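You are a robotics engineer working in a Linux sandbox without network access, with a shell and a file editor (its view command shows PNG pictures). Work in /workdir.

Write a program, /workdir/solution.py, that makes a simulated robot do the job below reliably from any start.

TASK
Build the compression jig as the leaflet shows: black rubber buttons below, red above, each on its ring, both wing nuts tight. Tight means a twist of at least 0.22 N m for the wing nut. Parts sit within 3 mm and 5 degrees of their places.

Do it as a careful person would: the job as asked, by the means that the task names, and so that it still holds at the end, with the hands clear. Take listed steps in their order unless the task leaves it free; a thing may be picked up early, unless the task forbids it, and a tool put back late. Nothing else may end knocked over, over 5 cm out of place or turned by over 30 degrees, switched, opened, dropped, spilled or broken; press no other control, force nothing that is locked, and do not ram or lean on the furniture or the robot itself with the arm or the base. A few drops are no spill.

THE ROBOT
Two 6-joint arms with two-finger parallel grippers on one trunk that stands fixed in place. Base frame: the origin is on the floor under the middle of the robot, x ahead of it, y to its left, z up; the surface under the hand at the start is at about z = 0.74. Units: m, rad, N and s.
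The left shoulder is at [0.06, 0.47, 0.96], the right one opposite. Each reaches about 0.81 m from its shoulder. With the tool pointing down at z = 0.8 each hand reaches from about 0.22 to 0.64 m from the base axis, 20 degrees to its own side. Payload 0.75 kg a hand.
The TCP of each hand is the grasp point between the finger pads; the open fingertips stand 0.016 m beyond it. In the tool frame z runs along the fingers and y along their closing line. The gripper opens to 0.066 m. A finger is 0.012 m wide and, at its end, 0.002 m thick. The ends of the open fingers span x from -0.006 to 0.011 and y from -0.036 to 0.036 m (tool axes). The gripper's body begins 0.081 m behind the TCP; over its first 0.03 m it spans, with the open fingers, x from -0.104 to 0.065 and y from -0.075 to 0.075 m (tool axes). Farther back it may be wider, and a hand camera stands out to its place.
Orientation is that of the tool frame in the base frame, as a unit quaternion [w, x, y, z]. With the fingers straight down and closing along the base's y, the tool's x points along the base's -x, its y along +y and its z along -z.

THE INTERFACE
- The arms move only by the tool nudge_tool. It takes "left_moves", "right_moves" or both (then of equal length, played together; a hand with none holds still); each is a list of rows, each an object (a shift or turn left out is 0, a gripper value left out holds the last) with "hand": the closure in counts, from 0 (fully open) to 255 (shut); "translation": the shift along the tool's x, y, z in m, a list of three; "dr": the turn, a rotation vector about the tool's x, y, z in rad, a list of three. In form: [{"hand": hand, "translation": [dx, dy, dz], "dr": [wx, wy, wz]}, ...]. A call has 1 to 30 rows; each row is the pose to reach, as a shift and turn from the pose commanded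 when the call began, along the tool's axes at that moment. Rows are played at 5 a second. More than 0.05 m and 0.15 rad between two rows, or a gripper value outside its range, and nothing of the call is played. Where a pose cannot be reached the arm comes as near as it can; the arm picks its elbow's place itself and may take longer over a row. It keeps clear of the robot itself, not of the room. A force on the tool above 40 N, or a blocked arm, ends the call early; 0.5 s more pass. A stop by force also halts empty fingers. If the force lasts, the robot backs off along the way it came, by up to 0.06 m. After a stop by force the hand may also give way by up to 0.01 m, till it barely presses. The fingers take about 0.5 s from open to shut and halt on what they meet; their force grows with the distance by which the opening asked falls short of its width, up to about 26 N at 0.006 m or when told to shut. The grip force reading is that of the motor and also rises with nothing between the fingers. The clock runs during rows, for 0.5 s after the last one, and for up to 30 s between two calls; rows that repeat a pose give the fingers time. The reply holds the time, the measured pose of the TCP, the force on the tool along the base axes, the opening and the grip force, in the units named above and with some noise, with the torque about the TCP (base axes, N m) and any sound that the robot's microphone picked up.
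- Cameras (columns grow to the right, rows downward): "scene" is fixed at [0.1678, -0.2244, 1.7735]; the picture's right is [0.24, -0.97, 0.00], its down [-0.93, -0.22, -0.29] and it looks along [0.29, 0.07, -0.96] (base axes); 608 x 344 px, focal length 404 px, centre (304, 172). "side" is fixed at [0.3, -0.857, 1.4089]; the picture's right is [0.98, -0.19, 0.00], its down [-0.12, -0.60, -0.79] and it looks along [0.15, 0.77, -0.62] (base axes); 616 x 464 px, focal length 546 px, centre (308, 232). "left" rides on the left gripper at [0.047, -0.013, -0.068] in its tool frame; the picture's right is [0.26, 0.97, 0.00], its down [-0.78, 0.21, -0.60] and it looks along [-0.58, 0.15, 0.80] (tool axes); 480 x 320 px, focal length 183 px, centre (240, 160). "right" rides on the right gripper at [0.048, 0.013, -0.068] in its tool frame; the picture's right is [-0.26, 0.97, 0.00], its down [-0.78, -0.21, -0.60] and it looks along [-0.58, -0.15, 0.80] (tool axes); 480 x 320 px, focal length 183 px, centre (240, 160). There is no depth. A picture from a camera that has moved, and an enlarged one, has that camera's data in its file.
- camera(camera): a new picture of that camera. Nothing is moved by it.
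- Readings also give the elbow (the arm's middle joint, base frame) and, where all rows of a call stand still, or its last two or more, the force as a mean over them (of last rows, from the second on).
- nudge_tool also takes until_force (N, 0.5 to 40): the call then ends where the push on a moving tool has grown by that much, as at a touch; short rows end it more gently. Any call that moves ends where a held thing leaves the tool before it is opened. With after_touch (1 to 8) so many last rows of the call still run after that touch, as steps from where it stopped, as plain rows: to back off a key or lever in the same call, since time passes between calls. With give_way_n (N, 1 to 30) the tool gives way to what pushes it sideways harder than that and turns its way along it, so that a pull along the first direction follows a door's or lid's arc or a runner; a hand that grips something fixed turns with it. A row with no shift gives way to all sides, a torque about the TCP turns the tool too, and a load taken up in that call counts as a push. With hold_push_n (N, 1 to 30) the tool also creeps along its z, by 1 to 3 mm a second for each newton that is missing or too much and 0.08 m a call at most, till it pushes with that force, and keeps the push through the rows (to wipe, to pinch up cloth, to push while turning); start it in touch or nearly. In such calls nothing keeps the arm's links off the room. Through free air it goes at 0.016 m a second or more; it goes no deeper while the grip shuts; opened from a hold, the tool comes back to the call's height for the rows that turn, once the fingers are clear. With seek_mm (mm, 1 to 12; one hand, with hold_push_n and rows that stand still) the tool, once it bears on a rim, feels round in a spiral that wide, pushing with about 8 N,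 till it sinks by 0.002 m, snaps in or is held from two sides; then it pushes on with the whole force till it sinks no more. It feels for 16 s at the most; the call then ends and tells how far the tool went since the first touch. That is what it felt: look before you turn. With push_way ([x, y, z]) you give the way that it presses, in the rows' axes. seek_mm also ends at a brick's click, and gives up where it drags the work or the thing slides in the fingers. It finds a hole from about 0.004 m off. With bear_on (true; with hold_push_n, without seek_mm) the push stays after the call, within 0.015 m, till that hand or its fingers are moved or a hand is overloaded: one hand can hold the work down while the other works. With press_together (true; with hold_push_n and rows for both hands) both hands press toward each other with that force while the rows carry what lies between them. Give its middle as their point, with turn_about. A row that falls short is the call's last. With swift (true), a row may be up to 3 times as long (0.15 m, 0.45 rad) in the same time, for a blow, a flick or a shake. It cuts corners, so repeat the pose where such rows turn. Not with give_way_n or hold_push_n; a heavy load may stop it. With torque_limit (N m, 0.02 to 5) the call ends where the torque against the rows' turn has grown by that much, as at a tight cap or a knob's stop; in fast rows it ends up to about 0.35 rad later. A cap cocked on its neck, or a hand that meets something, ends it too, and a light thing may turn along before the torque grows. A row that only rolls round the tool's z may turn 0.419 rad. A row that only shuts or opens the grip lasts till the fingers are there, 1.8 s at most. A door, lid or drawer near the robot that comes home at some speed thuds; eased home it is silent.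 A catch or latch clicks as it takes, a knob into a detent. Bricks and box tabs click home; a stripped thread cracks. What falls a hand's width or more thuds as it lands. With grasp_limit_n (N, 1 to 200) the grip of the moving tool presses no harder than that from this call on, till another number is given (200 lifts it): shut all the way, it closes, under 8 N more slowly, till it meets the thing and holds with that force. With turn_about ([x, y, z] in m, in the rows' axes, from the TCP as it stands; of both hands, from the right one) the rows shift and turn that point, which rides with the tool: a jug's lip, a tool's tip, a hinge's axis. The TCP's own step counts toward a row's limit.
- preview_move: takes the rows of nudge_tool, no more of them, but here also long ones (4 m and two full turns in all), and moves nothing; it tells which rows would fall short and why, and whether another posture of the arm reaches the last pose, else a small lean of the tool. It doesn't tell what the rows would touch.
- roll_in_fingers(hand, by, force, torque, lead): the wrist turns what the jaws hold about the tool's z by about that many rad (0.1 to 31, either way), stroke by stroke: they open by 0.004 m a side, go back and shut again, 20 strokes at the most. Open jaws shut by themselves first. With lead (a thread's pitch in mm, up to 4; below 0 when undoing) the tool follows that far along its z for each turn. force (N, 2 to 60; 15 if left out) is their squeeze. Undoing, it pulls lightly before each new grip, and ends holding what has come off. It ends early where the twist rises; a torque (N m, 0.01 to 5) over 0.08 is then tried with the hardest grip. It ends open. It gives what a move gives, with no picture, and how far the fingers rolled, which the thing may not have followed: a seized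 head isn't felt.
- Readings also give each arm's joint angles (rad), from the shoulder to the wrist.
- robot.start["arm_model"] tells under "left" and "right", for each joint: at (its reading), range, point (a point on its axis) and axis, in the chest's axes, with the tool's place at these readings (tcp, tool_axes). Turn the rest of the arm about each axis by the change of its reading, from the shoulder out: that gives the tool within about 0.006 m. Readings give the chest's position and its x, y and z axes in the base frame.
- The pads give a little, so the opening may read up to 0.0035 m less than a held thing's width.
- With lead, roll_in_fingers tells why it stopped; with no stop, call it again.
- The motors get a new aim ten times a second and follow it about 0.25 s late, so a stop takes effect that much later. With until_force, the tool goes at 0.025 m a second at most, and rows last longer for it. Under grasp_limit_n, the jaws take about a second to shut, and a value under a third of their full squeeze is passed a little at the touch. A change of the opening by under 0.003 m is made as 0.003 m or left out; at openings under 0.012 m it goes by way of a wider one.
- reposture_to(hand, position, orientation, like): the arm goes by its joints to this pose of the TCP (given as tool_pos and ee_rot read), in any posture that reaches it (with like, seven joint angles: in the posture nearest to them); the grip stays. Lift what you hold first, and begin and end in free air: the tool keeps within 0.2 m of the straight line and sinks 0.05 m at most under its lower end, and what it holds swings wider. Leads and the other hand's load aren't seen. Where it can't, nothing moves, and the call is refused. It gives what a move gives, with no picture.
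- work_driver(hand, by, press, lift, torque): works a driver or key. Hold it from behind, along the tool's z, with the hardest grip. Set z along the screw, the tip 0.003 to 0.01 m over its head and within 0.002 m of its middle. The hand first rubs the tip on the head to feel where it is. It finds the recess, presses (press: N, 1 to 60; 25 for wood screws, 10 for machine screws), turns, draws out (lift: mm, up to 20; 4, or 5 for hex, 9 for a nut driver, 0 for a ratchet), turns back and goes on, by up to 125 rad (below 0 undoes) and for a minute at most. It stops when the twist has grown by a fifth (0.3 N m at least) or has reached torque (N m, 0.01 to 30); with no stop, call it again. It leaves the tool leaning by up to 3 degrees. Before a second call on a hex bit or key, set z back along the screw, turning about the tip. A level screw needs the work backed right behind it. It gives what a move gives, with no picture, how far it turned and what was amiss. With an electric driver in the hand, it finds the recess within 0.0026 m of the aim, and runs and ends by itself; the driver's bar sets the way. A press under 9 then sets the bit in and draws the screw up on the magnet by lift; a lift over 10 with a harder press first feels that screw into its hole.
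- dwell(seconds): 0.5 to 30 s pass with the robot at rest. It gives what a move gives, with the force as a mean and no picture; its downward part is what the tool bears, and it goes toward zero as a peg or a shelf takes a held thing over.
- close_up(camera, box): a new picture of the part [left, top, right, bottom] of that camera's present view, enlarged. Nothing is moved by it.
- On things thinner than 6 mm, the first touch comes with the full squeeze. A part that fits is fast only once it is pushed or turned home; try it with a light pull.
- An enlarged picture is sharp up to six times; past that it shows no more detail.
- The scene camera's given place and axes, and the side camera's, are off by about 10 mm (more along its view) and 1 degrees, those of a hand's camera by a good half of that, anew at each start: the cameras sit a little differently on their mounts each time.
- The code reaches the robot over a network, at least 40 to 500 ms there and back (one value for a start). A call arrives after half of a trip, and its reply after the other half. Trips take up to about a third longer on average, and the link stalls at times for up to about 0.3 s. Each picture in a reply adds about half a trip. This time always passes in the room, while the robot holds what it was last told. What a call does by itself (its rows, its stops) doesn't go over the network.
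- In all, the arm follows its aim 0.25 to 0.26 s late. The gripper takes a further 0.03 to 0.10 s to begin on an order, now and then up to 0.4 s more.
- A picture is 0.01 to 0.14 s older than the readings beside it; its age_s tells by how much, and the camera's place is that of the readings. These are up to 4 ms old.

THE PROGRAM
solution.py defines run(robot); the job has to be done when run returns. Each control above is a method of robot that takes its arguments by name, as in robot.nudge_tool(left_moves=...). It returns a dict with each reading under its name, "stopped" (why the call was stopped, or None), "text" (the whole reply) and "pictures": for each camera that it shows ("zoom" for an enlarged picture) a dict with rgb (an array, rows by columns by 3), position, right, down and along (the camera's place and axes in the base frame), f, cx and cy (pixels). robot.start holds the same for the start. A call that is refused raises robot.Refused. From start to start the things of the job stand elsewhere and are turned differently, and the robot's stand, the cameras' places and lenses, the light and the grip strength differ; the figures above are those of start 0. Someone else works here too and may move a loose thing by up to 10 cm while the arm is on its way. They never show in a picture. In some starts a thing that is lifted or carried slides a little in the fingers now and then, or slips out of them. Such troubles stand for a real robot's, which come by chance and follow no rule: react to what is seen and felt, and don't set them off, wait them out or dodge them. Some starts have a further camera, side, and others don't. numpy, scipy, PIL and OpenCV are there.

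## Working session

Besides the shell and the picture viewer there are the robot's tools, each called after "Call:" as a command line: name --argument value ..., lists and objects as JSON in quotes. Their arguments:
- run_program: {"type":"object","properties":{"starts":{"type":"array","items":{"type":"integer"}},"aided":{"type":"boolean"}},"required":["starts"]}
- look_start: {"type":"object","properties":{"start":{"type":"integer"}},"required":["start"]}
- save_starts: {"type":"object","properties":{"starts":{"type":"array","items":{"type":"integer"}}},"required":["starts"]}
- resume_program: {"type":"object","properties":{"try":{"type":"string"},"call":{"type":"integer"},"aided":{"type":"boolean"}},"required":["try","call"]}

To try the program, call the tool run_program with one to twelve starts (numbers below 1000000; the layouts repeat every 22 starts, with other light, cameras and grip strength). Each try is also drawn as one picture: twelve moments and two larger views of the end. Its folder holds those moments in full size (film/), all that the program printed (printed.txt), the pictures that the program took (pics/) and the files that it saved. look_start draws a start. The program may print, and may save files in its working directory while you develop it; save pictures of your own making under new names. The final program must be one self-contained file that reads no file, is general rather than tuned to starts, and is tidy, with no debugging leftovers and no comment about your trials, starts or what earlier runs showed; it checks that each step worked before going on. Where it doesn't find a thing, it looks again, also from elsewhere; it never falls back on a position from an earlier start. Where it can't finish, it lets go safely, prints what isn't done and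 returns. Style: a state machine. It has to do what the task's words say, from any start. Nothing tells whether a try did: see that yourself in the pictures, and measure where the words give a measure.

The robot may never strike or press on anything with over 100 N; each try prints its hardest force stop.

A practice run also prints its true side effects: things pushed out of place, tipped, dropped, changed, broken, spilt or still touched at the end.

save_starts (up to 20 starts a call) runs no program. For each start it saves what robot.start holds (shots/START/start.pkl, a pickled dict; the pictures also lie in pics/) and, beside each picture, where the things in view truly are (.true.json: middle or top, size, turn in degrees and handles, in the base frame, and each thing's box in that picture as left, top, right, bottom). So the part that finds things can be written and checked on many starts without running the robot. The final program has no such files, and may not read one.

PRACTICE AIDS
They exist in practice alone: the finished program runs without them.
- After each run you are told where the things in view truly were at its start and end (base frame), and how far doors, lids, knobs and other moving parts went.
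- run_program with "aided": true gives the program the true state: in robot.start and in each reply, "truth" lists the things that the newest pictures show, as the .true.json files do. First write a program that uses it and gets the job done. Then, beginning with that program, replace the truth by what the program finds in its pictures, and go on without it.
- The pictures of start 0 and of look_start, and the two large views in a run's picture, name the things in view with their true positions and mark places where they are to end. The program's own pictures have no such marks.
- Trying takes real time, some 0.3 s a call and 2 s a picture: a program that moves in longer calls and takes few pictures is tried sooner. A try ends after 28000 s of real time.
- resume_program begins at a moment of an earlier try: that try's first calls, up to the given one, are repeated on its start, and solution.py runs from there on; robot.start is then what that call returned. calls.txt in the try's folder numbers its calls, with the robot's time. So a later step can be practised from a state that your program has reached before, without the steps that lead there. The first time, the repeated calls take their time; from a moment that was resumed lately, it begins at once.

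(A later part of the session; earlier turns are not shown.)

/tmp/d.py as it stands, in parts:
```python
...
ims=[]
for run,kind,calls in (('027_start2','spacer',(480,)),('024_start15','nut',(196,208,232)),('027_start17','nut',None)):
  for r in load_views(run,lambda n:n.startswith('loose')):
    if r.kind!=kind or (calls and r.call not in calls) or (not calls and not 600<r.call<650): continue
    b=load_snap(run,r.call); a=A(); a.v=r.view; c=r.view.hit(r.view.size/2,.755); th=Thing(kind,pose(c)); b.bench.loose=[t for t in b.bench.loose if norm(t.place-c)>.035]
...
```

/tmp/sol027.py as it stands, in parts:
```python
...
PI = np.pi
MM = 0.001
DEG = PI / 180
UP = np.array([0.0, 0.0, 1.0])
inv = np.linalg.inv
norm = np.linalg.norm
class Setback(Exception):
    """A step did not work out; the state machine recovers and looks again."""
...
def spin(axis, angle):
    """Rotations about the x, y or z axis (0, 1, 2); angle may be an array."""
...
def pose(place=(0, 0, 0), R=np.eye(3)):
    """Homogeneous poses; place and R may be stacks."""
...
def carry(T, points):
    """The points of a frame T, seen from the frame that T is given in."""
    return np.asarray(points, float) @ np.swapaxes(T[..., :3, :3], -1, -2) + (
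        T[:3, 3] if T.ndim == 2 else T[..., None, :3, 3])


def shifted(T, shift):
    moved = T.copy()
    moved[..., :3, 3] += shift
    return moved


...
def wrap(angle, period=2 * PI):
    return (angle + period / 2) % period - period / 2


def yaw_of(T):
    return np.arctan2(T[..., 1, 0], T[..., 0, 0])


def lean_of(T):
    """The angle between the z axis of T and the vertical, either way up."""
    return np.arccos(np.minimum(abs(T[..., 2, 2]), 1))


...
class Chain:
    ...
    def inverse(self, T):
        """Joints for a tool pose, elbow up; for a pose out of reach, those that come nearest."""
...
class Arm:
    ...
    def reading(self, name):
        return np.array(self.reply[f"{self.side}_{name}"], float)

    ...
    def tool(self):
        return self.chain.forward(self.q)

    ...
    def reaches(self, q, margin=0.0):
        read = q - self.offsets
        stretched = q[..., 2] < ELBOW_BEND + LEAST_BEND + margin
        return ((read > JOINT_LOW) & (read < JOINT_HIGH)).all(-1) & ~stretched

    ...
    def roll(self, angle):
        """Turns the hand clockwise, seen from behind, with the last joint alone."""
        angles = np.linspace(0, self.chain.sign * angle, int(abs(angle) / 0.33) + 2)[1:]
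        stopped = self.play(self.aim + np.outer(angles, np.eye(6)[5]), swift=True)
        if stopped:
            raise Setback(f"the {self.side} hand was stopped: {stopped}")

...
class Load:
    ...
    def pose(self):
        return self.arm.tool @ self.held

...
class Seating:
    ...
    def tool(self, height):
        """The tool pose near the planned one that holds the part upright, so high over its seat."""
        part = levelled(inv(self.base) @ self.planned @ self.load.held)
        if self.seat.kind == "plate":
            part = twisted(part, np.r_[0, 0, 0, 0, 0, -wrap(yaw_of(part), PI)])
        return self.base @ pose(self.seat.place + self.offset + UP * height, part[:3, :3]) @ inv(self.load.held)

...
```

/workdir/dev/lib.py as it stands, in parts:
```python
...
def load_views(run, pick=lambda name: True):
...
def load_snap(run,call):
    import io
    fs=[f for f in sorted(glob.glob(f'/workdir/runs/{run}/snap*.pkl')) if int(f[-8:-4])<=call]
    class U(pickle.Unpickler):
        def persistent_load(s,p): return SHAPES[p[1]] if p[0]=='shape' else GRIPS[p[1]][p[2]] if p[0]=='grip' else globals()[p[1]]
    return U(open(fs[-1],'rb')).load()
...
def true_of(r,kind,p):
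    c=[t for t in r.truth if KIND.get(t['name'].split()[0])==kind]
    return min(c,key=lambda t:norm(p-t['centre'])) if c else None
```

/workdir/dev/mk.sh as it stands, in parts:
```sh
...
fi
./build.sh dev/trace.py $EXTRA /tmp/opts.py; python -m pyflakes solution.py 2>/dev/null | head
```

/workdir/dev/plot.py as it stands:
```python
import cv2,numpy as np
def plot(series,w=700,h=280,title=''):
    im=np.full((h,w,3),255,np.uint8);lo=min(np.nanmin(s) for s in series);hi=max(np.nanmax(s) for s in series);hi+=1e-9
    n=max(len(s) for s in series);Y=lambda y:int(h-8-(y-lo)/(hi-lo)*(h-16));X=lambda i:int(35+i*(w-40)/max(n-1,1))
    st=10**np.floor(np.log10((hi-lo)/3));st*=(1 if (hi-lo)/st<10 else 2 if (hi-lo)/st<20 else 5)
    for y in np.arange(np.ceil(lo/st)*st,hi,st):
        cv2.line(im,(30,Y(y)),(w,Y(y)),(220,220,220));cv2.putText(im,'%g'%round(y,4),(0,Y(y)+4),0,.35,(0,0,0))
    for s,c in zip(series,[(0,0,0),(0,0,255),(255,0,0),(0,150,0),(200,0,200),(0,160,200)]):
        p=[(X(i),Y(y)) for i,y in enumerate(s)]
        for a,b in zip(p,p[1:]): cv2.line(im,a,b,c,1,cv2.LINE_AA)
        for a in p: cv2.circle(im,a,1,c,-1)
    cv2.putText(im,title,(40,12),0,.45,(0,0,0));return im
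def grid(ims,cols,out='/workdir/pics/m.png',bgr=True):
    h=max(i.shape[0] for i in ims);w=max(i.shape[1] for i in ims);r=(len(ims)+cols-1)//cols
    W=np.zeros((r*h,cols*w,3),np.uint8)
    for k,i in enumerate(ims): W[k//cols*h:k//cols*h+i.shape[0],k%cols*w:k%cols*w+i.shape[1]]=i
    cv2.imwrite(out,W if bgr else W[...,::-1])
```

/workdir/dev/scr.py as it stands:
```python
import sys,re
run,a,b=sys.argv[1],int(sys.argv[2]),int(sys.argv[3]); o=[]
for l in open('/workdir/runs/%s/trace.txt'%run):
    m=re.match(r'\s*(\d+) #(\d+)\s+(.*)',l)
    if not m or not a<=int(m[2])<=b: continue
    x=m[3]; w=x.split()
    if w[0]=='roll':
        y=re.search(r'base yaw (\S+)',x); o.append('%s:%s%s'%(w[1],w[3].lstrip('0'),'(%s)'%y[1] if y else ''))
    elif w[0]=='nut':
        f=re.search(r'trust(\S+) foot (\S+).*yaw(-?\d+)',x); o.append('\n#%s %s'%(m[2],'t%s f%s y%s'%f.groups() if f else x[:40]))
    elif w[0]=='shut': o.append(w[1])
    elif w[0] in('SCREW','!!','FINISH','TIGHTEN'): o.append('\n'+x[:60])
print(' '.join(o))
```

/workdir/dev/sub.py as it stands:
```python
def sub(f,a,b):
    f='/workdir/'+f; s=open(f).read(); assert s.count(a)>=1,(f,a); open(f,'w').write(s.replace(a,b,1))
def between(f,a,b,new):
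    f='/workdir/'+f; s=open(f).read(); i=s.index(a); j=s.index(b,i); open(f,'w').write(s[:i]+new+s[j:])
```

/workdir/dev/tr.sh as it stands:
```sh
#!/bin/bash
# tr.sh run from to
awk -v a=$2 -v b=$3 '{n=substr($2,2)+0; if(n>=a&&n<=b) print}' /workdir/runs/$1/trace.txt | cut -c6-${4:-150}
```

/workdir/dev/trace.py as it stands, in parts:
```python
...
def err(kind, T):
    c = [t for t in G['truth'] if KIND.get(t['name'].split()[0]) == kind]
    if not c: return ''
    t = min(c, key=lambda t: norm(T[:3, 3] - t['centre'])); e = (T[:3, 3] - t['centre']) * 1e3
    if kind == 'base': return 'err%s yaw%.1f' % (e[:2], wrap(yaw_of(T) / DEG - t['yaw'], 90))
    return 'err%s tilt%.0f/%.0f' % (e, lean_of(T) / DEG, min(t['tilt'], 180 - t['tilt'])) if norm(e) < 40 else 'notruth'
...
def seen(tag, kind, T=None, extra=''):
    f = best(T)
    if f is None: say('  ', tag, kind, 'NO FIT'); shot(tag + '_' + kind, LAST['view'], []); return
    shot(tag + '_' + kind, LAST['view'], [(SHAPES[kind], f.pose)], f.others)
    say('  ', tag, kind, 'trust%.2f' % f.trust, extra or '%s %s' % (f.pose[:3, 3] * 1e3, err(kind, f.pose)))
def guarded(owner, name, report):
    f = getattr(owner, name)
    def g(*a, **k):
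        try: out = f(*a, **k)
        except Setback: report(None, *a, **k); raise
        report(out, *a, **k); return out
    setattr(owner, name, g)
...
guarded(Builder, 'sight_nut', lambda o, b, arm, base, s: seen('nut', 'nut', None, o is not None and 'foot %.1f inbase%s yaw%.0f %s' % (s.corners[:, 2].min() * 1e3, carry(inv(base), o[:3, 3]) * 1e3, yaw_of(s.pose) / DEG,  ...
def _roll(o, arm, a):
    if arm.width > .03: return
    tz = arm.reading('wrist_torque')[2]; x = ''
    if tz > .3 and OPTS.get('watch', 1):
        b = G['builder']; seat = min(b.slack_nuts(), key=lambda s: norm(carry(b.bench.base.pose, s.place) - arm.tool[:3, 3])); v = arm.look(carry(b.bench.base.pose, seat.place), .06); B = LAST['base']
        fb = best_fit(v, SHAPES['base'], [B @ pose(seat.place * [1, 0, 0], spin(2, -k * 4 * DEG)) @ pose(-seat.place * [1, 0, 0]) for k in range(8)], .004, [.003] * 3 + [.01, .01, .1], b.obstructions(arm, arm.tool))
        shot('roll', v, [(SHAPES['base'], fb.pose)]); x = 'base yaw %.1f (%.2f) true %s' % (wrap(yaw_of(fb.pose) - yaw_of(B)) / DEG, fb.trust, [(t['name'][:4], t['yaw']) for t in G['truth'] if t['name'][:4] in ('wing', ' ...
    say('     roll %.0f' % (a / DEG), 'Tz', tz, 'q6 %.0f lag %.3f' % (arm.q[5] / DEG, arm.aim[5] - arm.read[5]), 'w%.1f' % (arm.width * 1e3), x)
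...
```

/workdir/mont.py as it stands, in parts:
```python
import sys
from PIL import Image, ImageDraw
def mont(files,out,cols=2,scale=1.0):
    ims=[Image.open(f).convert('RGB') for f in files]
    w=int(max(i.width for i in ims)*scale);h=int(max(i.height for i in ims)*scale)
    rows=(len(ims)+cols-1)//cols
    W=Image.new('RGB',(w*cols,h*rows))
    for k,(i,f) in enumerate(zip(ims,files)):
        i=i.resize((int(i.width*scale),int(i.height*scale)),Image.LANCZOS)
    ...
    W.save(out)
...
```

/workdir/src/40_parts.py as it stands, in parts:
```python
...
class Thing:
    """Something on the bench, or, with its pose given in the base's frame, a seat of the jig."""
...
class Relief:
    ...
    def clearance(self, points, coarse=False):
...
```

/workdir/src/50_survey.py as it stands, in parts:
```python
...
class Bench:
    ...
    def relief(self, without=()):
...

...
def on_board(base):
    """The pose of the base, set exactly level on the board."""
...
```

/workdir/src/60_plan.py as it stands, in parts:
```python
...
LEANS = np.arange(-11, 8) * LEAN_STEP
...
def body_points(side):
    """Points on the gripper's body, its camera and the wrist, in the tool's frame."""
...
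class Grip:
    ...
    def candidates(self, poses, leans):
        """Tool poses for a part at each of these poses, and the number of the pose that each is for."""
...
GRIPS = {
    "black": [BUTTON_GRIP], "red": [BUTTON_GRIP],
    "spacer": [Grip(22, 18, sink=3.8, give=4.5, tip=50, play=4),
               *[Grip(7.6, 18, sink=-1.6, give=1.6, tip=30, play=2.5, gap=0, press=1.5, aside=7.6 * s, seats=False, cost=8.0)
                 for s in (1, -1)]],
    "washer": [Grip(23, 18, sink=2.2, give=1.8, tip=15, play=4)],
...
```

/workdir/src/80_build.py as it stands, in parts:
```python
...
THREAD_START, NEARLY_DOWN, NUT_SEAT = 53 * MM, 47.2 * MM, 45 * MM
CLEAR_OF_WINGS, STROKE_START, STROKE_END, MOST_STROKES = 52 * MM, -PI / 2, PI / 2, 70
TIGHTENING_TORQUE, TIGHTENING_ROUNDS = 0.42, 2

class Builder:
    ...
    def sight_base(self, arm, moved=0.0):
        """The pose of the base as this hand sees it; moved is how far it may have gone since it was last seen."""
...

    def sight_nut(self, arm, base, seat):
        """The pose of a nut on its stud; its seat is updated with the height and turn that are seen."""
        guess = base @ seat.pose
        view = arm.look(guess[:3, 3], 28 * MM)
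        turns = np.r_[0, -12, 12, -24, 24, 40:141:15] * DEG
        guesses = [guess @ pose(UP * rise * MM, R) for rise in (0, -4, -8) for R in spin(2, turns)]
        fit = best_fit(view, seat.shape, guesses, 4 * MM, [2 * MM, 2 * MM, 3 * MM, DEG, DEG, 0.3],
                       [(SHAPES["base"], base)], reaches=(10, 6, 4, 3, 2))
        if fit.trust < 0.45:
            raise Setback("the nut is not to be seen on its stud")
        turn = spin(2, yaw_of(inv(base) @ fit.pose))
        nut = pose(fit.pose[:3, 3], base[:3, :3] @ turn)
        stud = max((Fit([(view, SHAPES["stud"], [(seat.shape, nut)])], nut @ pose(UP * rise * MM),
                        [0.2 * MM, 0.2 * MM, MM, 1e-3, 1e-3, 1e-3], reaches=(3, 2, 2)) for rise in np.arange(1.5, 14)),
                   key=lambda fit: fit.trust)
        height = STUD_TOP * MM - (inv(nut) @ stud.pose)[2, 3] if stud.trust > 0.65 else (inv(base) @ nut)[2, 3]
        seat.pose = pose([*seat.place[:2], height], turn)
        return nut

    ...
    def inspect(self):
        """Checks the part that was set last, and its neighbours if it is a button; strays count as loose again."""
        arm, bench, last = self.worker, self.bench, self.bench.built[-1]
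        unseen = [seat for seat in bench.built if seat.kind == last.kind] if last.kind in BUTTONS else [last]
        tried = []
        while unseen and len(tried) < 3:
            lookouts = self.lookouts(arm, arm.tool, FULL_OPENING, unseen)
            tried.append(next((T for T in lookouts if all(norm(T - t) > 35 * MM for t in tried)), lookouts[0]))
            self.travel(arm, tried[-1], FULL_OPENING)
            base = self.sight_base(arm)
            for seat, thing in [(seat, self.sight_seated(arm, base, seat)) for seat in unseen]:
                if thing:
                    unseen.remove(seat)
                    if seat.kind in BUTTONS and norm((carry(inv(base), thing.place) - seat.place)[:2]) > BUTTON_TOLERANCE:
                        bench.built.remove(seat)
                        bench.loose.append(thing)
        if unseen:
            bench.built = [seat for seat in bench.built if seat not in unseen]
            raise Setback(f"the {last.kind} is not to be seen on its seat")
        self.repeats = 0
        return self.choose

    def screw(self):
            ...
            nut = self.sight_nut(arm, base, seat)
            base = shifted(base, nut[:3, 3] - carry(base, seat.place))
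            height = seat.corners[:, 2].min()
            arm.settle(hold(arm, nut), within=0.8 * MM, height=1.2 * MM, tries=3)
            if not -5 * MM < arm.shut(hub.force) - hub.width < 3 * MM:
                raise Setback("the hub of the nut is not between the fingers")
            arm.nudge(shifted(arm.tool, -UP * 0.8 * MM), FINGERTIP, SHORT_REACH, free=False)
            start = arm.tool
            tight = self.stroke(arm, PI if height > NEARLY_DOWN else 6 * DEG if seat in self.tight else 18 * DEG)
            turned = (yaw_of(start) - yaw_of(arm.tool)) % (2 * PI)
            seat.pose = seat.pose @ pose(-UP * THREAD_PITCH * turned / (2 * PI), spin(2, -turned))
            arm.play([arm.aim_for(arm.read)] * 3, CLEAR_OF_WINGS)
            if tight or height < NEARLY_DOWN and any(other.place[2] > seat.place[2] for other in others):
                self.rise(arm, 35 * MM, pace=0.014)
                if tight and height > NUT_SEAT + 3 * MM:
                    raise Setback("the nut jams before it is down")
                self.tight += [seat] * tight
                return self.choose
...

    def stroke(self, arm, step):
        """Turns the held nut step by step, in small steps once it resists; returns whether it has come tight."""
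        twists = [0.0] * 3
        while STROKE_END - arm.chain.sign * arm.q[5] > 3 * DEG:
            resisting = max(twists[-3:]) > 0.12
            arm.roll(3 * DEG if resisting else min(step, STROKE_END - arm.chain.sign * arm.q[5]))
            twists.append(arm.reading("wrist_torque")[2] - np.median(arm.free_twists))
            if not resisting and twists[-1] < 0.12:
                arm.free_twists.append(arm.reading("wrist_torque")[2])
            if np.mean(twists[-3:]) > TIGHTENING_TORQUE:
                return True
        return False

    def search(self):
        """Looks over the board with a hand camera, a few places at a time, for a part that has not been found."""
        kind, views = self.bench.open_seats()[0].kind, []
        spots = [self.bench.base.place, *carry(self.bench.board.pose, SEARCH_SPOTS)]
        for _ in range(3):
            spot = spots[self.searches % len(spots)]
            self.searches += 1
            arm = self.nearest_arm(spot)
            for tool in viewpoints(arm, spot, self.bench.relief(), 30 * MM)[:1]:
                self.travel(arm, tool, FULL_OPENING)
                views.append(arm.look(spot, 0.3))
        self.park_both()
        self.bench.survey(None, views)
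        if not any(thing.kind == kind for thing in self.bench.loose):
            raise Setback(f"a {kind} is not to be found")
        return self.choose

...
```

View /workdir/pics/m.png

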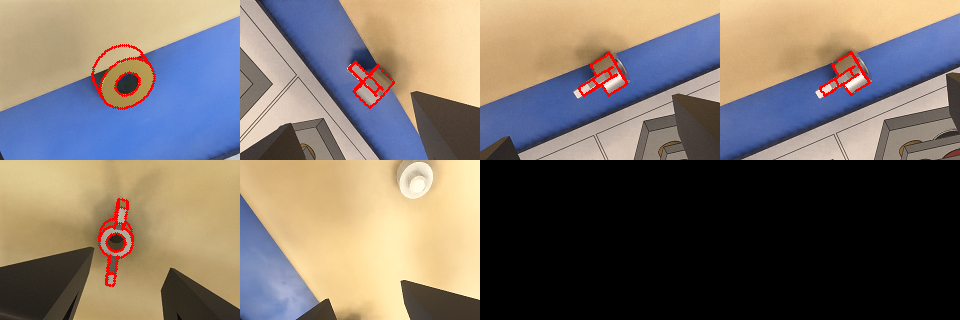

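```bash
cd /workdir && cat > /tmp/e.py <<'P'
exec(open('/workdir/dev/lib.py').read())
r=[r for r in load_views('027_start2',lambda n:n.startswith('loose')) if r.call==480][0]
b=load_snap('027_start2',480)
th=Thing('spacer',pose([.67393,-.1026,.7447])); b.bench.loose=[t for t in b.bench.loose if norm(t.place-th.place)>.03]; rel=b.bench.relief()
for grip in GRIPS['spacer'][1:]:
  tools,_=grip.candidates(th.pose[None],LEANS); arm=b.arms[1]
  q=arm.chain.inverse(tools); high=arm.chain.inverse(shifted(tools,UP*.045)); ok=arm.reaches(q,.08)&arm.reaches(high,.04)
  rise=np.maximum(grip.gap-rel.clearance(carry(tools,grip.fingers)),0); room=rise+rel.clearance(carry(tools,body_points('right')),coarse=True)
  ks=np.flatnonzero(arm.reaches(q,-.05))
  for k in ks[np.argsort(rise[ks])][:6]: print(grip.aside,round(yaw_of(tools[k])/DEG),round(lean_of(tools[k])/DEG),ok[k],'rise%.1f room%.0f'%(rise[k]*1e3,room[k]*1e3),q[k],tools[k][:3,0])
P
python /tmp/e.py; grep -n "nut\|!!" runs/027_start17/trace.txt | sed -n 20,42p | cut -c1-150 | grep -v held; sed -i "s/not 600<r.call<650/not(550<r.call<570 or 650<r.call<675)/; s/(('027_start2','spacer',(480,)),('024_start15','nut',(196,208,232)),/(/; s/None)):/None),):/; s/s=.5/s=.65/g" /tmp/d.py; python /tmp/d.py
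```

```text
0.0076 -165 45 True rise0.0 room14 [ 0.6   1.16  0.82 -0.55  0.46  0.74] [-0.68 -0.18 -0.71]
0.0076 -165 50 True rise0.0 room6 [ 0.6   1.13  0.93 -0.85  0.35  1.05] [-0.62 -0.17 -0.77]
0.0076 -150 50 True rise0.0 room6 [ 0.53  1.11  0.98 -0.03  0.18  0.03] [-0.56 -0.32 -0.77]
0.0076 -165 40 True rise0.0 room22 [ 0.59  1.21  0.67 -0.36  0.62  0.56] [-0.74 -0.2  -0.64]
0.0076 -150 45 True rise0.0 room14 [ 0.53  1.14  0.87 -0.01  0.35  0.02] [-0.61 -0.35 -0.71]
0.0076 -150 40 True rise0.0 room22 [ 0.53  1.19  0.72 -0.01  0.53  0.01] [-0.66 -0.38 -0.64]
-0.0076 -165 45 True rise1.7 room16 [ 0.62  1.19  0.77 -0.55  0.5   0.75] [-0.68 -0.18 -0.71]
-0.0076 -165 50 True rise2.2 room8 [ 0.63  1.16  0.88 -0.83  0.38  1.04] [-0.62 -0.17 -0.77]
-0.0076 -165 55 True rise2.8 room0 [ 0.64  1.14  0.97 -1.24  0.32  1.45] [-0.55 -0.15 -0.82]
-0.0076 -150 40 True rise3.8 room26 [ 0.56  1.19  0.72 -0.04  0.53  0.06] [-0.66 -0.38 -0.64]
-0.0076 -150 45 True rise4.0 room18 [ 0.56  1.14  0.87 -0.07  0.35  0.09] [-0.61 -0.35 -0.71]
-0.0076 -150 50 True rise4.2 room10 [ 0.56  1.11  0.97 -0.14  0.18  0.16] [-0.56 -0.32 -0.77]
403: 974 #616    loose nut trust0.73 [393.8 166.6 761.8] err[-1.2  1.6 -0.2] tilt1/0
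404: 974 #616    take nut left grip 0 lean0 q [0.7 0.6 1.7 0.  0.9 0.8]
420:1012 #644    seated nut trust0.88 off[-0.4  0.1  0. ] err[-1.5  2.3  2.7] tilt1/0
421:1012 #644 CHOOSE nut
423:1026 #647 !! SETBACK the nut is not where it was
424:1026 #647    loose nut trust0.26 [ 598.1 -246.6  759.9] notruth
427:1037 #657    survey 1 [('nut', [652.0, -173.0, 750.0], 84)] base [390.9 -48.2 -14.1]
428:1037 #657 CHOOSE nut
430:1049 #659    loose nut trust0.85 [ 647.9 -168.6  758.6] notruth
431:1049 #659    take nut right grip 3 lean-40 q [ 0.5  0.9  1.3 -0.2  0.3  0.2]
440:1076 #675    loose nut trust0.82 [ 373.8 -406.1  762.4] notruth
441:1076 #675    take nut right grip 0 lean0 q [ 0.2  0.3  2.2 -0.   0.6 -0.2]
027_start17 553 [ 646.66 -169.11  759.55] axis [-0.47 -0.88 -0.01] wing [ 0.81 -0.43 -0.4 ] cost 6.24420295679604 ('right', 3, 40, array([ 0.5 ,  0.89,  1.3 , -0.16,  0.26,  0.21]))
027_start17 565 [ 647.15 -168.6   759.21] axis [-0.48 -0.88 -0.01] wing [ 0.81 -0.44 -0.39] cost 6.28815713517236 ('right', 3, 40, array([ 0.51,  0.89,  1.29, -0.19,  0.27,  0.25]))
027_start17 659 [ 647.91 -168.64  758.66] axis [-0.48 -0.88 -0.02] wing [ 0.81 -0.44 -0.39] cost 6.938454715742858 ('right', 3, 40, array([ 0.5 ,  0.9 ,  1.29, -0.19,  0.27,  0.24]))
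```

View /workdir/pics/m.png

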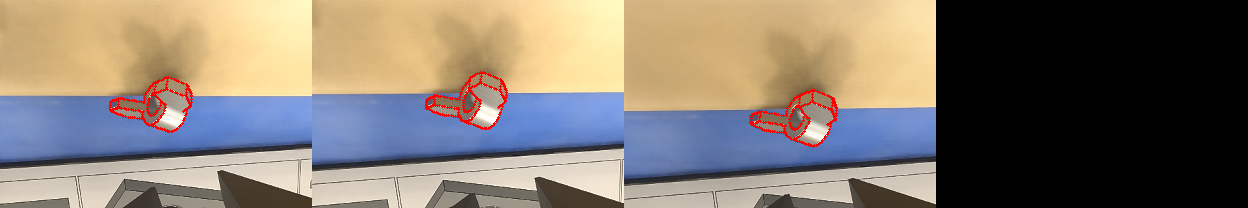

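```bash
cd /workdir && for s in 7 13 16 17; do echo "== $s"; grep -B4 "!! SETBACK \(the base is not\|the nut is not to\|the hub\|the right hand was\)" runs/027_start$s/trace.txt | cut -c6-135; done | head -48
```

```text
== 7
#957      roll 3 Tz 0.64 q6 -70 lag 0.026 w15.6 base yaw -3.6 (0.84) true [('comp', -23.0), ('wing', -21.0)]
#959      roll 3 Tz 0.64 q6 -67 lag 0.029 w15.6 base yaw -3.7 (0.86) true [('comp', -23.0), ('wing', -21.0)]
#961 CHOOSE
#961 SCREW
#963 !! SETBACK the base is not where it was

#1110 CHOOSE
#1110 SCREW
#1112    base base trust0.77 [377.  -41.5 758.7] err[ 5.  -2.5] yaw1.1
#1113    nut nut trust0.46 foot 50.1 inbase[69.9  0.8 60.1] yaw28 err[ 5.3 -1.8  1.5] tilt1/0
#1115 !! SETBACK the nut is not to be seen on its stud
== 13
#1051      roll 3 Tz 0.69 q6 -69 lag 0.026 w16.4 base yaw -3.8 (0.78) true [('comp', 173.0), ('wing', -69.0)]
#1053 CHOOSE
#1053 SCREW
#1055    base base trust0.59 [370.3 -56.5 763.2] err[-5.7 -5.5] yaw3.6
#1056 !! SETBACK the nut is not to be seen on its stud
== 16
#1085    nut nut trust0.55 foot 43.4 inbase[-70.9   0.3  53.4] yaw-156 notruth
#1087    nut nut trust0.63 foot 39.9 inbase[-68.    3.3  49.9] yaw-156 notruth
#1090    settled [ 0.2  0.7  0.8  0.3  0.5 -0.1]
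#1092    shut w20.5 miss [-39.9 292.9  49. ]
#1092 !! SETBACK the hub of the nut is not between the fingers

#1221    nut nut trust0.55 foot 44.9 inbase[-71.4   0.4  54.9] yaw-174 notruth
#1223    nut nut trust0.61 foot 44.4 inbase[-68.    1.4  54.4] yaw178 notruth
#1225    settled [-0.4  0.2  1.1  0.2  0.1  0. ]
#1227    shut w5.7 miss [-50.9 277.9  54.3]
#1227 !! SETBACK the hub of the nut is not between the fingers
== 17
#743    nut nut trust0.87 foot 51.8 inbase[70.1  0.5 61.3] yaw172 notruth
#746    settled [ 0.6  0.4  0.6 -0.8  0.7  0.1]
#748    shut w15.1 miss [ 90.8 342.4  67.6]
#750   STOP nudge_tool stopped in row 6 (right hand): the held thing left the tool; the commanded pose is now the measured one
#750 !! SETBACK the right hand was stopped: stopped in row 6 (right hand): the held thing left the tool; the commanded pose is now
```

```bash
cd /workdir && for s in 7 13 16; do echo "== $s"; python dev/scr.py 027_start$s 0 2000 | tail -19 | grep -v "180:" | sed -E 's/ 18:\.[01][0-9]?//g; s/ 3:/ /g' | cut -c1-420; done; python mont.py 4 0.65 runs/027_start7/s0963* runs/027_start7/s1115* runs/027_start13/s1056* runs/027_start16/s1223* > /dev/null
```

```text
== 7
#909 t0.84 f45.8 y12 
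#911 t0.83 f46.3 y12 w15.3 18:.2 18:.31(-3.9) .37(-3.8) .37(-3.6) .43(-3.6) .42(-4.3) .45(-4.7) .24 
#940 t0.88 f45.7 y-158 w15.3 18:.41(-3.6) .52(-3.6) .55(-3.6) .52(-3.5) .61(-3.4) .64(-3.6) .64(-3.7) 
SCREW 
!! SETBACK the base is not where it was 
SCREW 
#976 t0.85 f45.1 y-178 
#978 t0.83 f45.4 y-177 w15.3 18:.31(-0.8) .32(-1.0) .29 .32(-0.3) .31(-0.4) .34(-0.1) .36(-0.2) .33(-0.2) .28 .35(-0.1) .4(-0.2) .35(-0.2) .37(-0.3) .42(-0.4) .45(-0.6) .5(-0.6) .42(-0.6) .29 .43(-0.9) .51(-0.9) .5(-1.0) .34(-0.2) .38(-0.3) .57(-0.3) .54(-0.5) .59(-0.6) .53(-0.6) .41(-1.0) .4(-1.0) .4(-1.2) .54(-1.1) .61(-1.2) .56(-1.2) .59(-1.2) .42(-1.5) .31(-1.5) .45(-1.6) .64(-1.4) .3 .44(-1.7) .39(-1.6) .43(-1.6
SCREW 
#1084 t0.88 f45.2 y-169 
#1086 t0.82 f45.7 y-169 w15.3 6:.18 6:.07 6:.11 6:.17 6:.43(-0.8) .68(-0.9) .34(-1.4) .44(-1.6) .65(-1.8) .68(-3.6) .59(-7.1) 
SCREW 
#1113 t0.46 f50.1 y28 
!! SETBACK the nut is not to be seen on its stud 
#1115 nut nut trust0.45 [435.3 -75.5 815.5] er 
SCREW 
#1128 t0.87 f44.8 y42 
#1130 t0.87 f44.9 y42 w15.0 6:.1 6:.13 6:.06 6:.22 6:.38(-0.2) .61(-0.2) .58(-0.4) .58(-0.5) .63(-0.4) 
FINISH
== 13
SCREW 
#911 t0.90 f45.4 y-6 
#913 t0.83 f46.1 y-7 w15.2 18:.22 18:.21 18:.21 18:.22 18:.24 18:.31(0.4) .3 .32(0.3) .28 .37(0.3) .33(0.3) .3 .35(0.4) .36(0.3) .39(0.3) .39(0.4) .44(0.3) .45(0.7) .42(0.6) 
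SCREW 
#955 t0.84 f45.4 y-16 
#957 t0.86 f45.6 y-16 w15.2 18:.32(-0.0) .36(-0.1) .35(-0.0) .38(-0.0) .44(-0.1) .4(-0.1) .36(0.0) .42(-0.2) .45(-0.2) .38(-0.4) .45(-1.0) .48(-1.2) .48(-1.2) .52(-0.8) .53(-1.1) .57(-1.1) .6(-1.1) .6(-1.1) 
SCREW 
#1005 t0.86 f45.1 y-178 
#1007 t0.87 f45.7 y-178 w15.2 18:.39(-0.6) .41(-0.5) .69(-0.6) .68(-1.6) 
SCREW 
#1027 t0.88 f44.9 y180 
#1029 t0.86 f46.0 y179 w15.2 6:.19 6:.12 6:.15 6:.17 6:.44(-1.0) .5(-1.4) .39(-1.3) .42(-1.3) .5(-1.2) .72(-2.9) .69(-3.8) 
SCREW 
!! SETBACK the nut is not to be seen on its stud 
#1056 nut nut trust0.41 [443.3 -59.9 810.2] er 
SCREW 
#1069 t0.85 f45.3 y-63 
#1071 t0.85 f45.4 y-63 w15.2 6:.17 6:.12 6:.11 6:.24 6:.25 6:.33(-0.3) .46(-0.4) .47(-1.3) .66(-1.1) .72(-1.4) 
FINISH
== 16
#1087 t0.63 f39.9 y-156 w20.5 
!! SETBACK the hub of the nut is not between the fingers 
SCREW 
#1105 t0.83 f45.4 y-46 
#1107 t0.83 f46.3 y-45 w15.2 18:.23 18:.42(0.2) .39(-0.1) .47(-0.0) .33(0.1) .35(0.1) .43(-0.1) .36(-0.0) .45(-0.1) .41(-0.1) .49(-0.1) .41(0.1) .44(-0.0) .48(-0.0) .5(0.0) .5(-0.1) .55(-0.1) .5(-0.2) .48(-0.3) .53(-0.2) .53(-0.3) .56(-0.2) .54(-0.3) .89(-2.0) 
SCREW 
#1166 t0.87 f45.2 y-127 
#1168 t0.91 f45.5 y-127 w15.2 18:.38(-0.5) .34(-0.8) .68(-0.8) .62(-1.1) .64(-1.1) 
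SCREW 
#1190 t0.87 f45.5 y-123 
#1192 t0.84 f45.9 y-123 w15.2 6:.18 6:.16 6:.07 6:.2 6:.35(-0.3) .52(-0.3) .4(-0.2) .4(-0.2) .45(-0.4) .89(-1.1) .68(-4.6) 
SCREW 
#1221 t0.55 f44.9 y-174 
#1223 t0.61 f44.4 y178 w5.7 
!! SETBACK the hub of the nut is not between the fingers 
SCREW 
#1240 t0.89 f44.8 y-131 
#1242 t0.89 f45.5 y-132 w15.2 6:.19 6:.12 6:.09 6:.17 6:.36(0.1) .4(0.4) .43(-0.0) .44(-0.0) .55(-0.1) .94(-0.3) 
FINISH
```

View /workdir/pics/m.png

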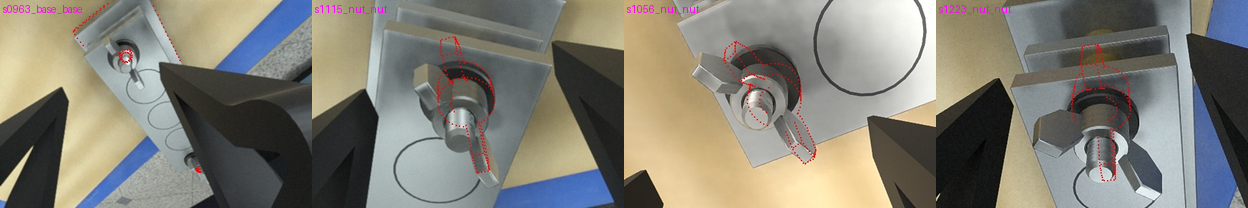

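```bash
cd /workdir && python - <<'P'
import sys; sys.path.insert(0,'dev')
from sub import *
f='src/80_build.py'
sub(f,'''    def sight_nut(self''','''    def sight_stack(self, arm, base, seat):
        """The pose of the base, told from the top plate that hides it; it may have turned with the nut on this seat."""
        plate, stud = [s for s in self.bench.built if s.kind == "plate"][-1], pose(seat.place)
        view = arm.look(carry(base, seat.place * [0.6, 1, 0.8]), 70 * MM)
        guesses = [base @ stud @ pose(R=R) @ inv(stud) @ plate.pose for R in spin(2, np.arange(0, -19, -3) * DEG)]
        others = [(s.shape, base @ s.pose) for s in self.bench.built if s.kind in ("washer", "nut")]
        fit = best_fit(view, plate.shape, guesses, 8 * MM, [3 * MM, 3 * MM, 1.5 * MM, 0.3 * DEG, 0.3 * DEG, 0.1], others,
                       tries=4, level=True)
        if fit.trust < 0.5:
            raise Setback("the stack is not where it was")
        base = fit.pose @ inv(plate.pose)
        self.bench.base.pose = on_board(base)
        return base

    def sight_nut(self''')
sub(f,'''        base = self.sight_base(arm)
        nut = self.sight_nut(arm, base, seat)
        arm.move''','''        base = self.sight_stack(arm, base, seat)
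        nut = self.sight_nut(arm, base, seat)
        arm.move''')
sub(f,'''            tight = self.stroke(arm, PI if height > NEARLY_DOWN else 6 * DEG if seat in self.tight else 18 * DEG)
''','''            step = PI if height > NEARLY_DOWN else 6 * DEG if seat in self.tight else 18 * DEG
            tight, base = self.stroke(arm, step, base, seat)
''')
between(f,'''    def stroke(self''','''    def search(self):''','''    def stroke(self, arm, step, base, seat):
        """Turns the held nut step by step, in small steps once it resists.

        Returns whether it has come tight, and the pose of the base, which turns along under too much twist.
        """
        twists, strained, heading, tight = [0.0] * 5, 0, yaw_of(base), False
        while not tight and STROKE_END - arm.chain.sign * arm.q[5] > 3 * DEG:
            resisting = max(twists[-3:]) > 0.12
            arm.roll(3 * DEG if resisting else min(step, STROKE_END - arm.chain.sign * arm.q[5]))
            twists.append(arm.reading("wrist_torque")[2] - np.median(arm.free_twists))
            if not resisting and twists[-1] < 0.12:
                arm.free_twists.append(arm.reading("wrist_torque")[2])
            tight = np.mean(twists[-3:]) > TIGHTENING_TORQUE
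            strained += twists[-1] > 0.15
            if tight or strained == 4:
                strained, base = 0, self.sight_stack(arm, base, seat)
                if not tight and wrap(heading - yaw_of(base)) > 5 * DEG:
                    if np.mean(twists[-4:]) < LEAST_TORQUE:
                        raise Setback("the base turns before the nut is tight")
                    tight = True
        return tight, base

''')
sub(f,'TIGHTENING_TORQUE, TIGHTENING_ROUNDS = 0.42, 2','TIGHTENING_TORQUE, LEAST_TORQUE, TIGHTENING_ROUNDS = 0.40, 0.28, 2')
s=open('dev/trace.py').read()
s=s.replace("def _roll(o, arm, a):","guarded(Builder, 'sight_stack', lambda o, b, arm, base, s: seen('stack', 'plate', None, o is not None and 'turn %.1f %s' % (wrap(yaw_of(o) - yaw_of(base)) / DEG, err('base', o))))\ndef _roll(o, arm, a):")
open('dev/trace.py','w').write(s)
P
cat > /tmp/d.py <<'P'
exec(open('/workdir/dev/lib.py').read())
class A:
    def look(s,*a): return s.v
for run in ('027_start7','027_start13','027_start16','027_start9'):
  R=load_views(run,lambda n:n.startswith('base') or n=='roll_x') ; out=[]
  first=min(int(l.split()[1][1:]) for l in open(f'runs/{run}/trace.txt') if 'SCREW' in l)
  for r in R:
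    if r.call<first: continue
    b=load_snap(run,r.call); a=A(); a.v=r.view; base=b.bench.base.pose; t=true_of(r,'base',base[:3,3])
    seat=min([s for s in b.bench.built if s.kind=='nut'],key=lambda s:norm(carry(base,s.place)-r.tool[:3,3]))
    F=[]; bf=best_fit
    def best_fit(*x,**k): F.append(bf(*x,**k)); return F[-1]
    try: o=b.sight_stack(a,base,seat); out.append('#%d %.2f stale%.1f e%s y%.1f z%.1f'%(r.call,F[-1].trust,wrap(yaw_of(base)/DEG-t['yaw'],180),((o[:2,3]-t['centre'][:2])*1e3).round(),wrap(yaw_of(o)/DEG-t['yaw'],180),o[2,3]*1e3-764))
    except Setback: out.append('#%d NONE %.2f'%(r.call,F[-1].trust))
    best_fit=bf
  print(run,'; '.join(out))
P
python /tmp/d.py; dev/tr.sh 027_start16 480 640 125 | grep -v "settled\|base base\|loose" | head -50
```

```text
027_start7 #644 0.95 stale-0.7 e[1. 0.] y-0.9 z1.0; #776 0.88 stale0.3 e[1. 1.] y0.0 z0.1; #908 0.93 stale2.8 e[1. 0.] y-0.3 z0.5; #963 0.87 stale3.0 e[1. 1.] y-0.7 z1.0; #975 0.85 stale-0.3 e[-0.  2.] y-0.7 z-0.8; #1083 0.90 stale1.6 e[1. 1.] y0.7 z-0.3; #1112 0.85 stale7.0 e[1. 1.] y0.9 z1.0; #1127 0.90 stale0.6 e[1. 1.] y0.8 z0.7
027_start13 #642 0.92 stale-0.6 e[ 2. -5.] y-0.0 z1.3; #765 0.94 stale0.3 e[ 1. -4.] y-0.2 z1.7; #910 0.91 stale-1.3 e[ 1. -5.] y-0.6 z1.3; #954 0.87 stale-1.0 e[ 1. -5.] y-0.5 z0.7; #1004 0.91 stale0.9 e[ 0. -5.] y-0.4 z1.1; #1026 0.90 stale1.2 e[ 1. -6.] y-0.3 z1.2; #1055 0.91 stale3.8 e[-0. -5.] y0.3 z0.7; #1068 0.87 stale2.8 e[-0. -5.] y0.3 z1.0
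027_start16 #781 0.94 stale-0.4 e[-1. -2.] y-0.5 z0.2; #908 0.96 stale-0.5 e[ 1. -1.] y-0.5 z0.4; #1049 0.95 stale1.6 e[ 0. -2.] y-0.5 z0.2; #1084 0.93 stale1.0 e[ 1. -1.] y-0.2 z0.6; #1104 0.97 stale-0.5 e[ 0. -2.] y-0.7 z0.2; #1165 0.95 stale1.5 e[ 2. -2.] y-0.6 z0.6; #1189 0.96 stale1.0 e[ 1. -2.] y0.1 z-0.3; #1220 0.88 stale4.2 e[ 1. -2.] y-0.2 z1.0; #1239 0.93 stale-0.6 e[ 1. -2.] y-0.8 z0.3
027_start9 #643 0.73 stale0.3 e[-5.  7.] y0.3 z1.1; #755 0.84 stale0.3 e[-3.  3.] y0.4 z0.3; #900 0.93 stale4.5 e[0. 4.] y0.6 z0.3; #925 0.95 stale0.4 e[-2.  3.] y0.1 z1.6; #951 0.96 stale0.2 e[-0.  3.] y0.5 z0.7; #1000 0.96 stale0.5 e[-2.  3.] y0.4 z0.9; #1065 0.95 stale1.4 e[-1.  3.] y0.2 z0.1; #1091 0.93 stale1.6 e[-2.  3.] y0.5 z0.8; #1119 0.95 stale2.0 e[-0.  3.] y0.2 z0.4
#483    held red trust0.70 H[12.4  1.8 15.2] pitch-23 w27.0 err[ -1.8 -11.7  -0.8] tilt22/4 inbase[-39.8   1.2  21.8]
#485 INSPECT
#488    seated red trust0.93 off[ 7.2 -4.4  0.2] err[-0.4 -1.9  0.2] tilt0/0
#488 CHOOSE red
#488 FETCH
#490    take red right grip 0 lean0 q [ 0.9  0.8  1.3 -0.   1.1 -0.4]
#495    shut w27.0 miss [-0.8  0.1  0.2]
#497    held red trust0.91 H[ 3.4 -0.  10.8] pitch0 w27.0 err[ 0.7 -1.2 -0.5] tilt1/0 inbase[-28.1  -4.7  55.1]
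#497 SEAT
#497     lean0 q [ 0.9  0.7  1.3 -0.   1.1 -0.4]
#499    held red trust0.90 H[ 3.4 -0.  10.8] pitch0 w27.0 err[-0.1 -2.  -0.3] tilt1/0
#503    held red trust0.93 H[ 3.5  0.  10.7] pitch0 w27.0 err[ 0.4 -1.1 -0.2] tilt1/1 inbase[-34.5   1.6  25.9]
#510    held red trust0.91 H[ 3.7  0.2 10.4] pitch-0 w27.0 err[ 0.2 -1.5 -0.1] tilt1/1 inbase[-35.6   0.   23.1]
#515    held red trust0.92 H[ 3.6  0.1 10.5] pitch1 w27.0 err[ 0.1 -1.8 -0.6] tilt1/1 inbase[-35.2  -1.2  22.5]
#522    held red trust0.90 H[5.5 1.3 8.8] pitch26 w27.0 err[-1.9 -3.3  0.9] tilt25/0 inbase[-35.1  -0.2  24.6]
#524 INSPECT
#527    seated red trust0.90 off[0.1 0.3 0. ] err[-0.3 -2.3 -0.7] tilt2/0
#527 CHOOSE red
#527 FETCH
#529    take red right grip 0 lean-25 q [ 0.5  1.1  0.8  0.   0.8 -0.1]
#533    shut w27.0 miss [-0.1 -0.3  1.3]
#535    held red trust0.95 H[ 4.4 -0.1 12. ] pitch-24 w27.0 err[-0.3 -4.3 -0.7] tilt1/0
#535 SEAT
#535     lean-25 q [ 0.8  0.6  1.6  0.5  0.6 -1.1]
#537    held red trust0.91 H[ 4.4 -0.1 12.1] pitch-24 w27.0 err[ 0.4 -1.3 -0.3] tilt1/0 inbase[-37.6  44.4  83.8]
#541    held red trust0.96 H[ 4.7 -0.  11.7] pitch-24 w27.0 err[ 0.2 -2.4 -0.1] tilt0/1 inbase[-0.3  0.6 25. ]
#543    held red trust0.91 H[ 4.6 -0.  11.8] pitch-24 w27.0 err[-0.6 -2.1 -0.4] tilt0/1 inbase[-0.1  0.3 20.7]
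#545 INSPECT
#548    seated red trust0.94 off[ 0.5 -0.  -0.1] err[-0.4 -2.8 -0.4] tilt0/0
#549    seated red trust0.93 off[-0.4  0.1 -0.2] err[-0.3 -2.2 -0.6] tilt0/0
#549 CHOOSE red
#549 FETCH
#551    take red right grip 0 lean-10 q [ 0.2  1.1  0.8 -0.   1.1  0.2]
#559    shut w27.0 miss [ 1.2 -0.1  0.2]
#561    held red trust0.89 H[ 3.5 -0.1 11.3] pitch-45 w27.0 err[-2.4 -5.4 -1.9] tilt35/36
#561 SET_DOWN
#561     lean-25 q [ 0.1  0.8  1.5 -0.1  0.5  0.2]
#563    held red trust0.95 H[ 3.9  0.1 10.7] pitch-46 w27.0 err[-3.6 -4.6 -0.3] tilt21/21
#567 FETCH
#569    take red right grip 0 lean0 q [0.1 1.  0.9 0.  1.2 0.1]
#576    shut w27.0 miss [-0.2 -0.3  0.8]
#578    held red trust0.94 H[ 2.6 -0.  10.6] pitch1 w27.0 err[-3.2 -4.9 -0.8] tilt1/0
#578 SEAT
#578     lean0 q [ 1.   0.9  1.1 -0.   1.2 -0.6]
#580    held red trust0.90 H[ 2.6 -0.  10.6] pitch1 w27.0 err[ 0.3 -0.9 -1.1] tilt1/1 inbase[-5.3 44.4 84.7]
#584    held red trust0.93 H[ 2.8  0.1 10.4] pitch0 w27.0 err[ 0.8 -1.5  0.1] tilt1/1 inbase[35.8  0.9 25.1]
#589    held red trust0.94 H[ 2.7  0.  10.5] pitch1 w27.0 err[ 0.3 -1.  -0.6] tilt0/1 inbase[37.  -0.2 20.4]
#591 INSPECT
#594    seated red trust0.79 off[0.3 0.1 0. ] err[ 0.3 -2.5 -1.2] tilt2/0
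#595    seated red trust0.81 off[-0.3  0.4  0.1] err[-0.1 -1.6 -1.2] tilt2/0
```

```bash
cd /workdir && grep -n "!!" runs/027_start16/trace.txt | cut -c1-90 | head -6; dev/tr.sh 027_start16 335 485 128 | grep -v "settled\|base base\|loose\|CHOOSE\|FETCH" | cut -c1-118 | head -64
```

```text
203: 546 #328 !! SETBACK the red button does not go to its ring
222: 598 #360 !! SETBACK the right arm cannot reach its goal
254: 641 #392 !! SETBACK the red does not lie still in the fingers
290: 686 #427 !! SETBACK the red does not lie still in the fingers
422: 964 #610 !! SETBACK the left arm was stopped: stopped in row 5 (left hand): the force
716:1766 #1092 !! SETBACK the hub of the nut is not between the fingers
#338    survey 7 [('red', [662.0, -349.0, 753.0], 36), ('nut', [577.0, -179.0, 760.0], 86), ('nut', [392.0, -385.0, 76
#338 SEAT
#338     lean0 q [ 0.9  0.7  1.3 -0.   1.1 -0.4]
#341    held red trust0.84 H[ 5.3  0.7 12. ] pitch17 w27.0 err[-0.5 -3.6  0.9] tilt19/1
#342 SEAT
#342     lean15 q [ 0.9  0.9  1.  -0.1  1.5 -0.4]
#344    held red trust0.83 H[ 5.4  0.7 11.9] pitch18 w27.0 err[-1.  -3.1  1.2] tilt11/15
#348    held red trust0.86 H[ 5.3  0.7 11.9] pitch18 w27.0 err[-0.7 -3.   1.9] tilt0/21 inbase[-34.7  -0.9  30.3]
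#353    held red trust0.88 H[ 5.7  0.8 10.7] pitch19 w27.0 err[-0.7 -2.5  2. ] tilt2/15 inbase[-36.2  -0.5  25.5]
#360    held red trust0.89 H[5.  0.7 9.3] pitch40 w27.0 err[ 0.8 -1.7  2.7] tilt21/15 inbase[-33.1  -2.8  26.6]
#360 !! SETBACK the right arm cannot reach its goal
#360 RECOVER
#361 SURVEY
#370    survey 7 [('red', [662.0, -349.0, 753.0], 36), ('nut', [392.0, -385.0, 760.0], 87), ('nut', [577.0, -178.0, 76
#370 SEAT
#370     lean35 q [0.6 0.7 1.5 0.8 1.  1.2]
#373    held red trust0.85 H[4.9 0.7 9.4] pitch40 w27.0 err[ 2.5 -2.7  1.8] tilt15/26 inbase[ 43.6 -42.9  87.2]
#374 SEAT
#374     lean35 q [0.6 0.7 1.5 0.8 1.  1.2]
#376    held red trust0.81 H[4.9 0.7 9.3] pitch40 w27.0 err[ 2.6 -2.8  2.2] tilt14/26 inbase[ 44.4 -43.5  87.6]
#377 SEAT
#377     lean35 q [0.6 0.7 1.5 0.8 1.  1.2]
#379    held red trust0.86 H[5.  0.7 9.2] pitch40 w27.0 err[ 2.5 -2.4  2.2] tilt15/26 inbase[ 44.2 -42.4  87.4]
#380 SEAT
#380     lean35 q [0.6 0.7 1.5 0.8 1.  1.2]
#382    held red trust0.81 H[5.  0.7 9.2] pitch40 w27.0 err[ 2.9 -2.4  2.1] tilt15/26 inbase[ 44.  -42.8  87.5]
#383 SEAT
#383     lean35 q [0.6 0.7 1.5 0.8 1.  1.2]
#385    held red trust0.83 H[5.  0.7 9.2] pitch40 w27.0 err[ 2.7 -2.7  2.1] tilt15/26 inbase[ 43.7 -42.5  87.6]
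#386 SEAT
#386     lean35 q [0.6 0.7 1.5 0.8 1.  1.2]
#388    held red trust0.82 H[5.  0.7 9.3] pitch40 w27.0 err[ 2.1 -2.5  2.3] tilt15/26 inbase[ 44.  -42.8  87.6]
#389 SEAT
#389     lean35 q [0.6 0.7 1.5 0.8 1.  1.2]
#391    held red trust0.82 H[5.  0.4 9.3] pitch39 w27.0 err[ 1.9 -3.1  2.3] tilt16/26 inbase[ 44.  -43.6  88. ]
#392 !! SETBACK the red does not lie still in the fingers
#392 RECOVER
#393 SURVEY
#402    survey 7 [('red', [662.0, -349.0, 753.0], 35), ('nut', [392.0, -385.0, 760.0], 87), ('nut', [577.0, -178.0, 76
#402 SEAT
#402     lean35 q [0.6 0.7 1.5 0.8 1.  1.2]
#405    held red trust0.84 H[5.  0.3 9.6] pitch37 w27.0 err[ 1.7 -2.6  2. ] tilt18/26 inbase[ 43.8 -40.7  91.4]
#406 SEAT
#406     lean35 q [0.6 0.7 1.5 0.8 1.  1.2]
#408    held red trust0.84 H[5.  0.2 9.7] pitch36 w27.0 err[ 1.9 -3.2  1.4] tilt19/26 inbase[ 44.3 -43.4  85.8]
#409 SEAT
#409     lean35 q [0.6 0.7 1.5 0.8 1.  1.2]
#411    held red trust0.85 H[4.9 0.1 9.9] pitch36 w27.0 err[ 2.6 -2.2  2.9] tilt18/26 inbase[ 45.  -44.4  86.5]
#412 SEAT
#412     lean35 q [0.6 0.7 1.5 0.8 1.  1.2]
#414    held red trust0.82 H[5.  0.1 9.8] pitch36 w27.0 err[ 2.  -2.9  1.5] tilt19/26 inbase[ 43.4 -41.4  86.1]
#415 SEAT
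#415     lean35 q [0.6 0.7 1.5 0.8 1.  1.2]
#417    held red trust0.84 H[4.9 0.2 9.9] pitch36 w27.0 err[ 2.1 -2.7  1.6] tilt18/26 inbase[ 44.1 -42.3  87.3]
#418 SEAT
#418     lean35 q [0.6 0.7 1.5 0.8 1.  1.2]
#420    held red trust0.84 H[5.1 0.1 9.8] pitch35 w27.0 err[ 1.7 -2.7  2. ] tilt19/26 inbase[ 44.8 -43.1  90.7]
#421 SEAT
#421     lean35 q [0.6 0.7 1.5 0.8 1.  1.2]
#423    held red trust0.85 H[ 5.  0. 10.] pitch35 w27.0 err[ 2.1 -2.5  1.6] tilt19/26 inbase[ 44.8 -43.5  90.2]
#424 SEAT
#424     lean35 q [0.6 0.7 1.5 0.8 1.  1.2]
#426    held red trust0.85 H[ 5. -0. 10.] pitch34 w27.0 err[ 2.  -2.2  1.4] tilt20/26 inbase[ 45.1 -43.3  90. ]
#427 !! SETBACK the red does not lie still in the fingers
```

```bash
cd /workdir && dev/tr.sh 027_start16 305 330 128 | grep "held\|take" | cut -c1-118; python mont.py 4 0.65 $(ls runs/027_start16/s0{341,360,376,522}_held*.jpg) > /dev/null; cat dev/t_held.py
```

```text
#306    held red trust0.86 H[ 3.5 -0.1  9.4] pitch-2 w27.0 err[-0.9 -2.9 -0.4] tilt2/0
#308    held red trust0.88 H[ 3.7 -0.   9.4] pitch0 w27.0 err[-0.1 -2.2 -0.9] tilt1/1
#312    held red trust0.93 H[3.7 0.  9.4] pitch0 w27.0 err[ 0.1 -1.5 -0.4] tilt1/1 inbase[-35.9   2.1  24. ]
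#318    held red trust0.91 H[3.7 0.  9.4] pitch0 w27.0 err[ 0.4 -1.3 -0.4] tilt1/1 inbase[-35.6  -0.6  23. ]
#323    held red trust0.92 H[3.7 0.  9.4] pitch0 w27.0 err[ 0.3 -1.6 -0.2] tilt1/2 inbase[-35.9  -0.4  23.2]
#328    held red trust0.94 H[3.7 0.  9.4] pitch0 w27.0 err[ 0.2 -1.2 -0.4] tilt1/2 inbase[-34.9  -1.7  23. ]
exec(open('/workdir/dev/lib.py').read())
class A: pass
for run in runs(sys.argv[1]):
    prev=None; line=[]
    for r in load_views(run,lambda n:n.split('_')[0] in('held','loose') and n.split('_')[1] in sys.argv[2:]):
        if r.name.startswith('loose'):
            if line: print(run[4:],' '.join(line))
            prev=None; line=[]; continue
        l=Load.__new__(Load); l.kind=r.kind; l.shape=SHAPES[r.kind]; l.grip=GRIPS[r.kind][0]; l.held=r.T if prev is None else prev; l.is_held=lambda:True
        l.arm=A(); l.arm.look=lambda *a:r.view; l.arm.tool=np.eye(4); n=None
        if r.others: n=A(); n.shape,n.pose=r.others[0]
        got=[]; bf=best_fit
        def best_fit(*a,**k): got.append(bf(*a,**k)); return got[-1]
        l.sight(n); best_fit=bf; prev=l.held
        line.append('%s%.0f/%.0f(%.0f)'%('' if len(line) else r.kind[0]+str(r.call)+':',l.grip.angle(l.held)/DEG,l.grip.angle(r.T)/DEG,got[0].trust*100))
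    print(run[4:],' '.join(line))
```

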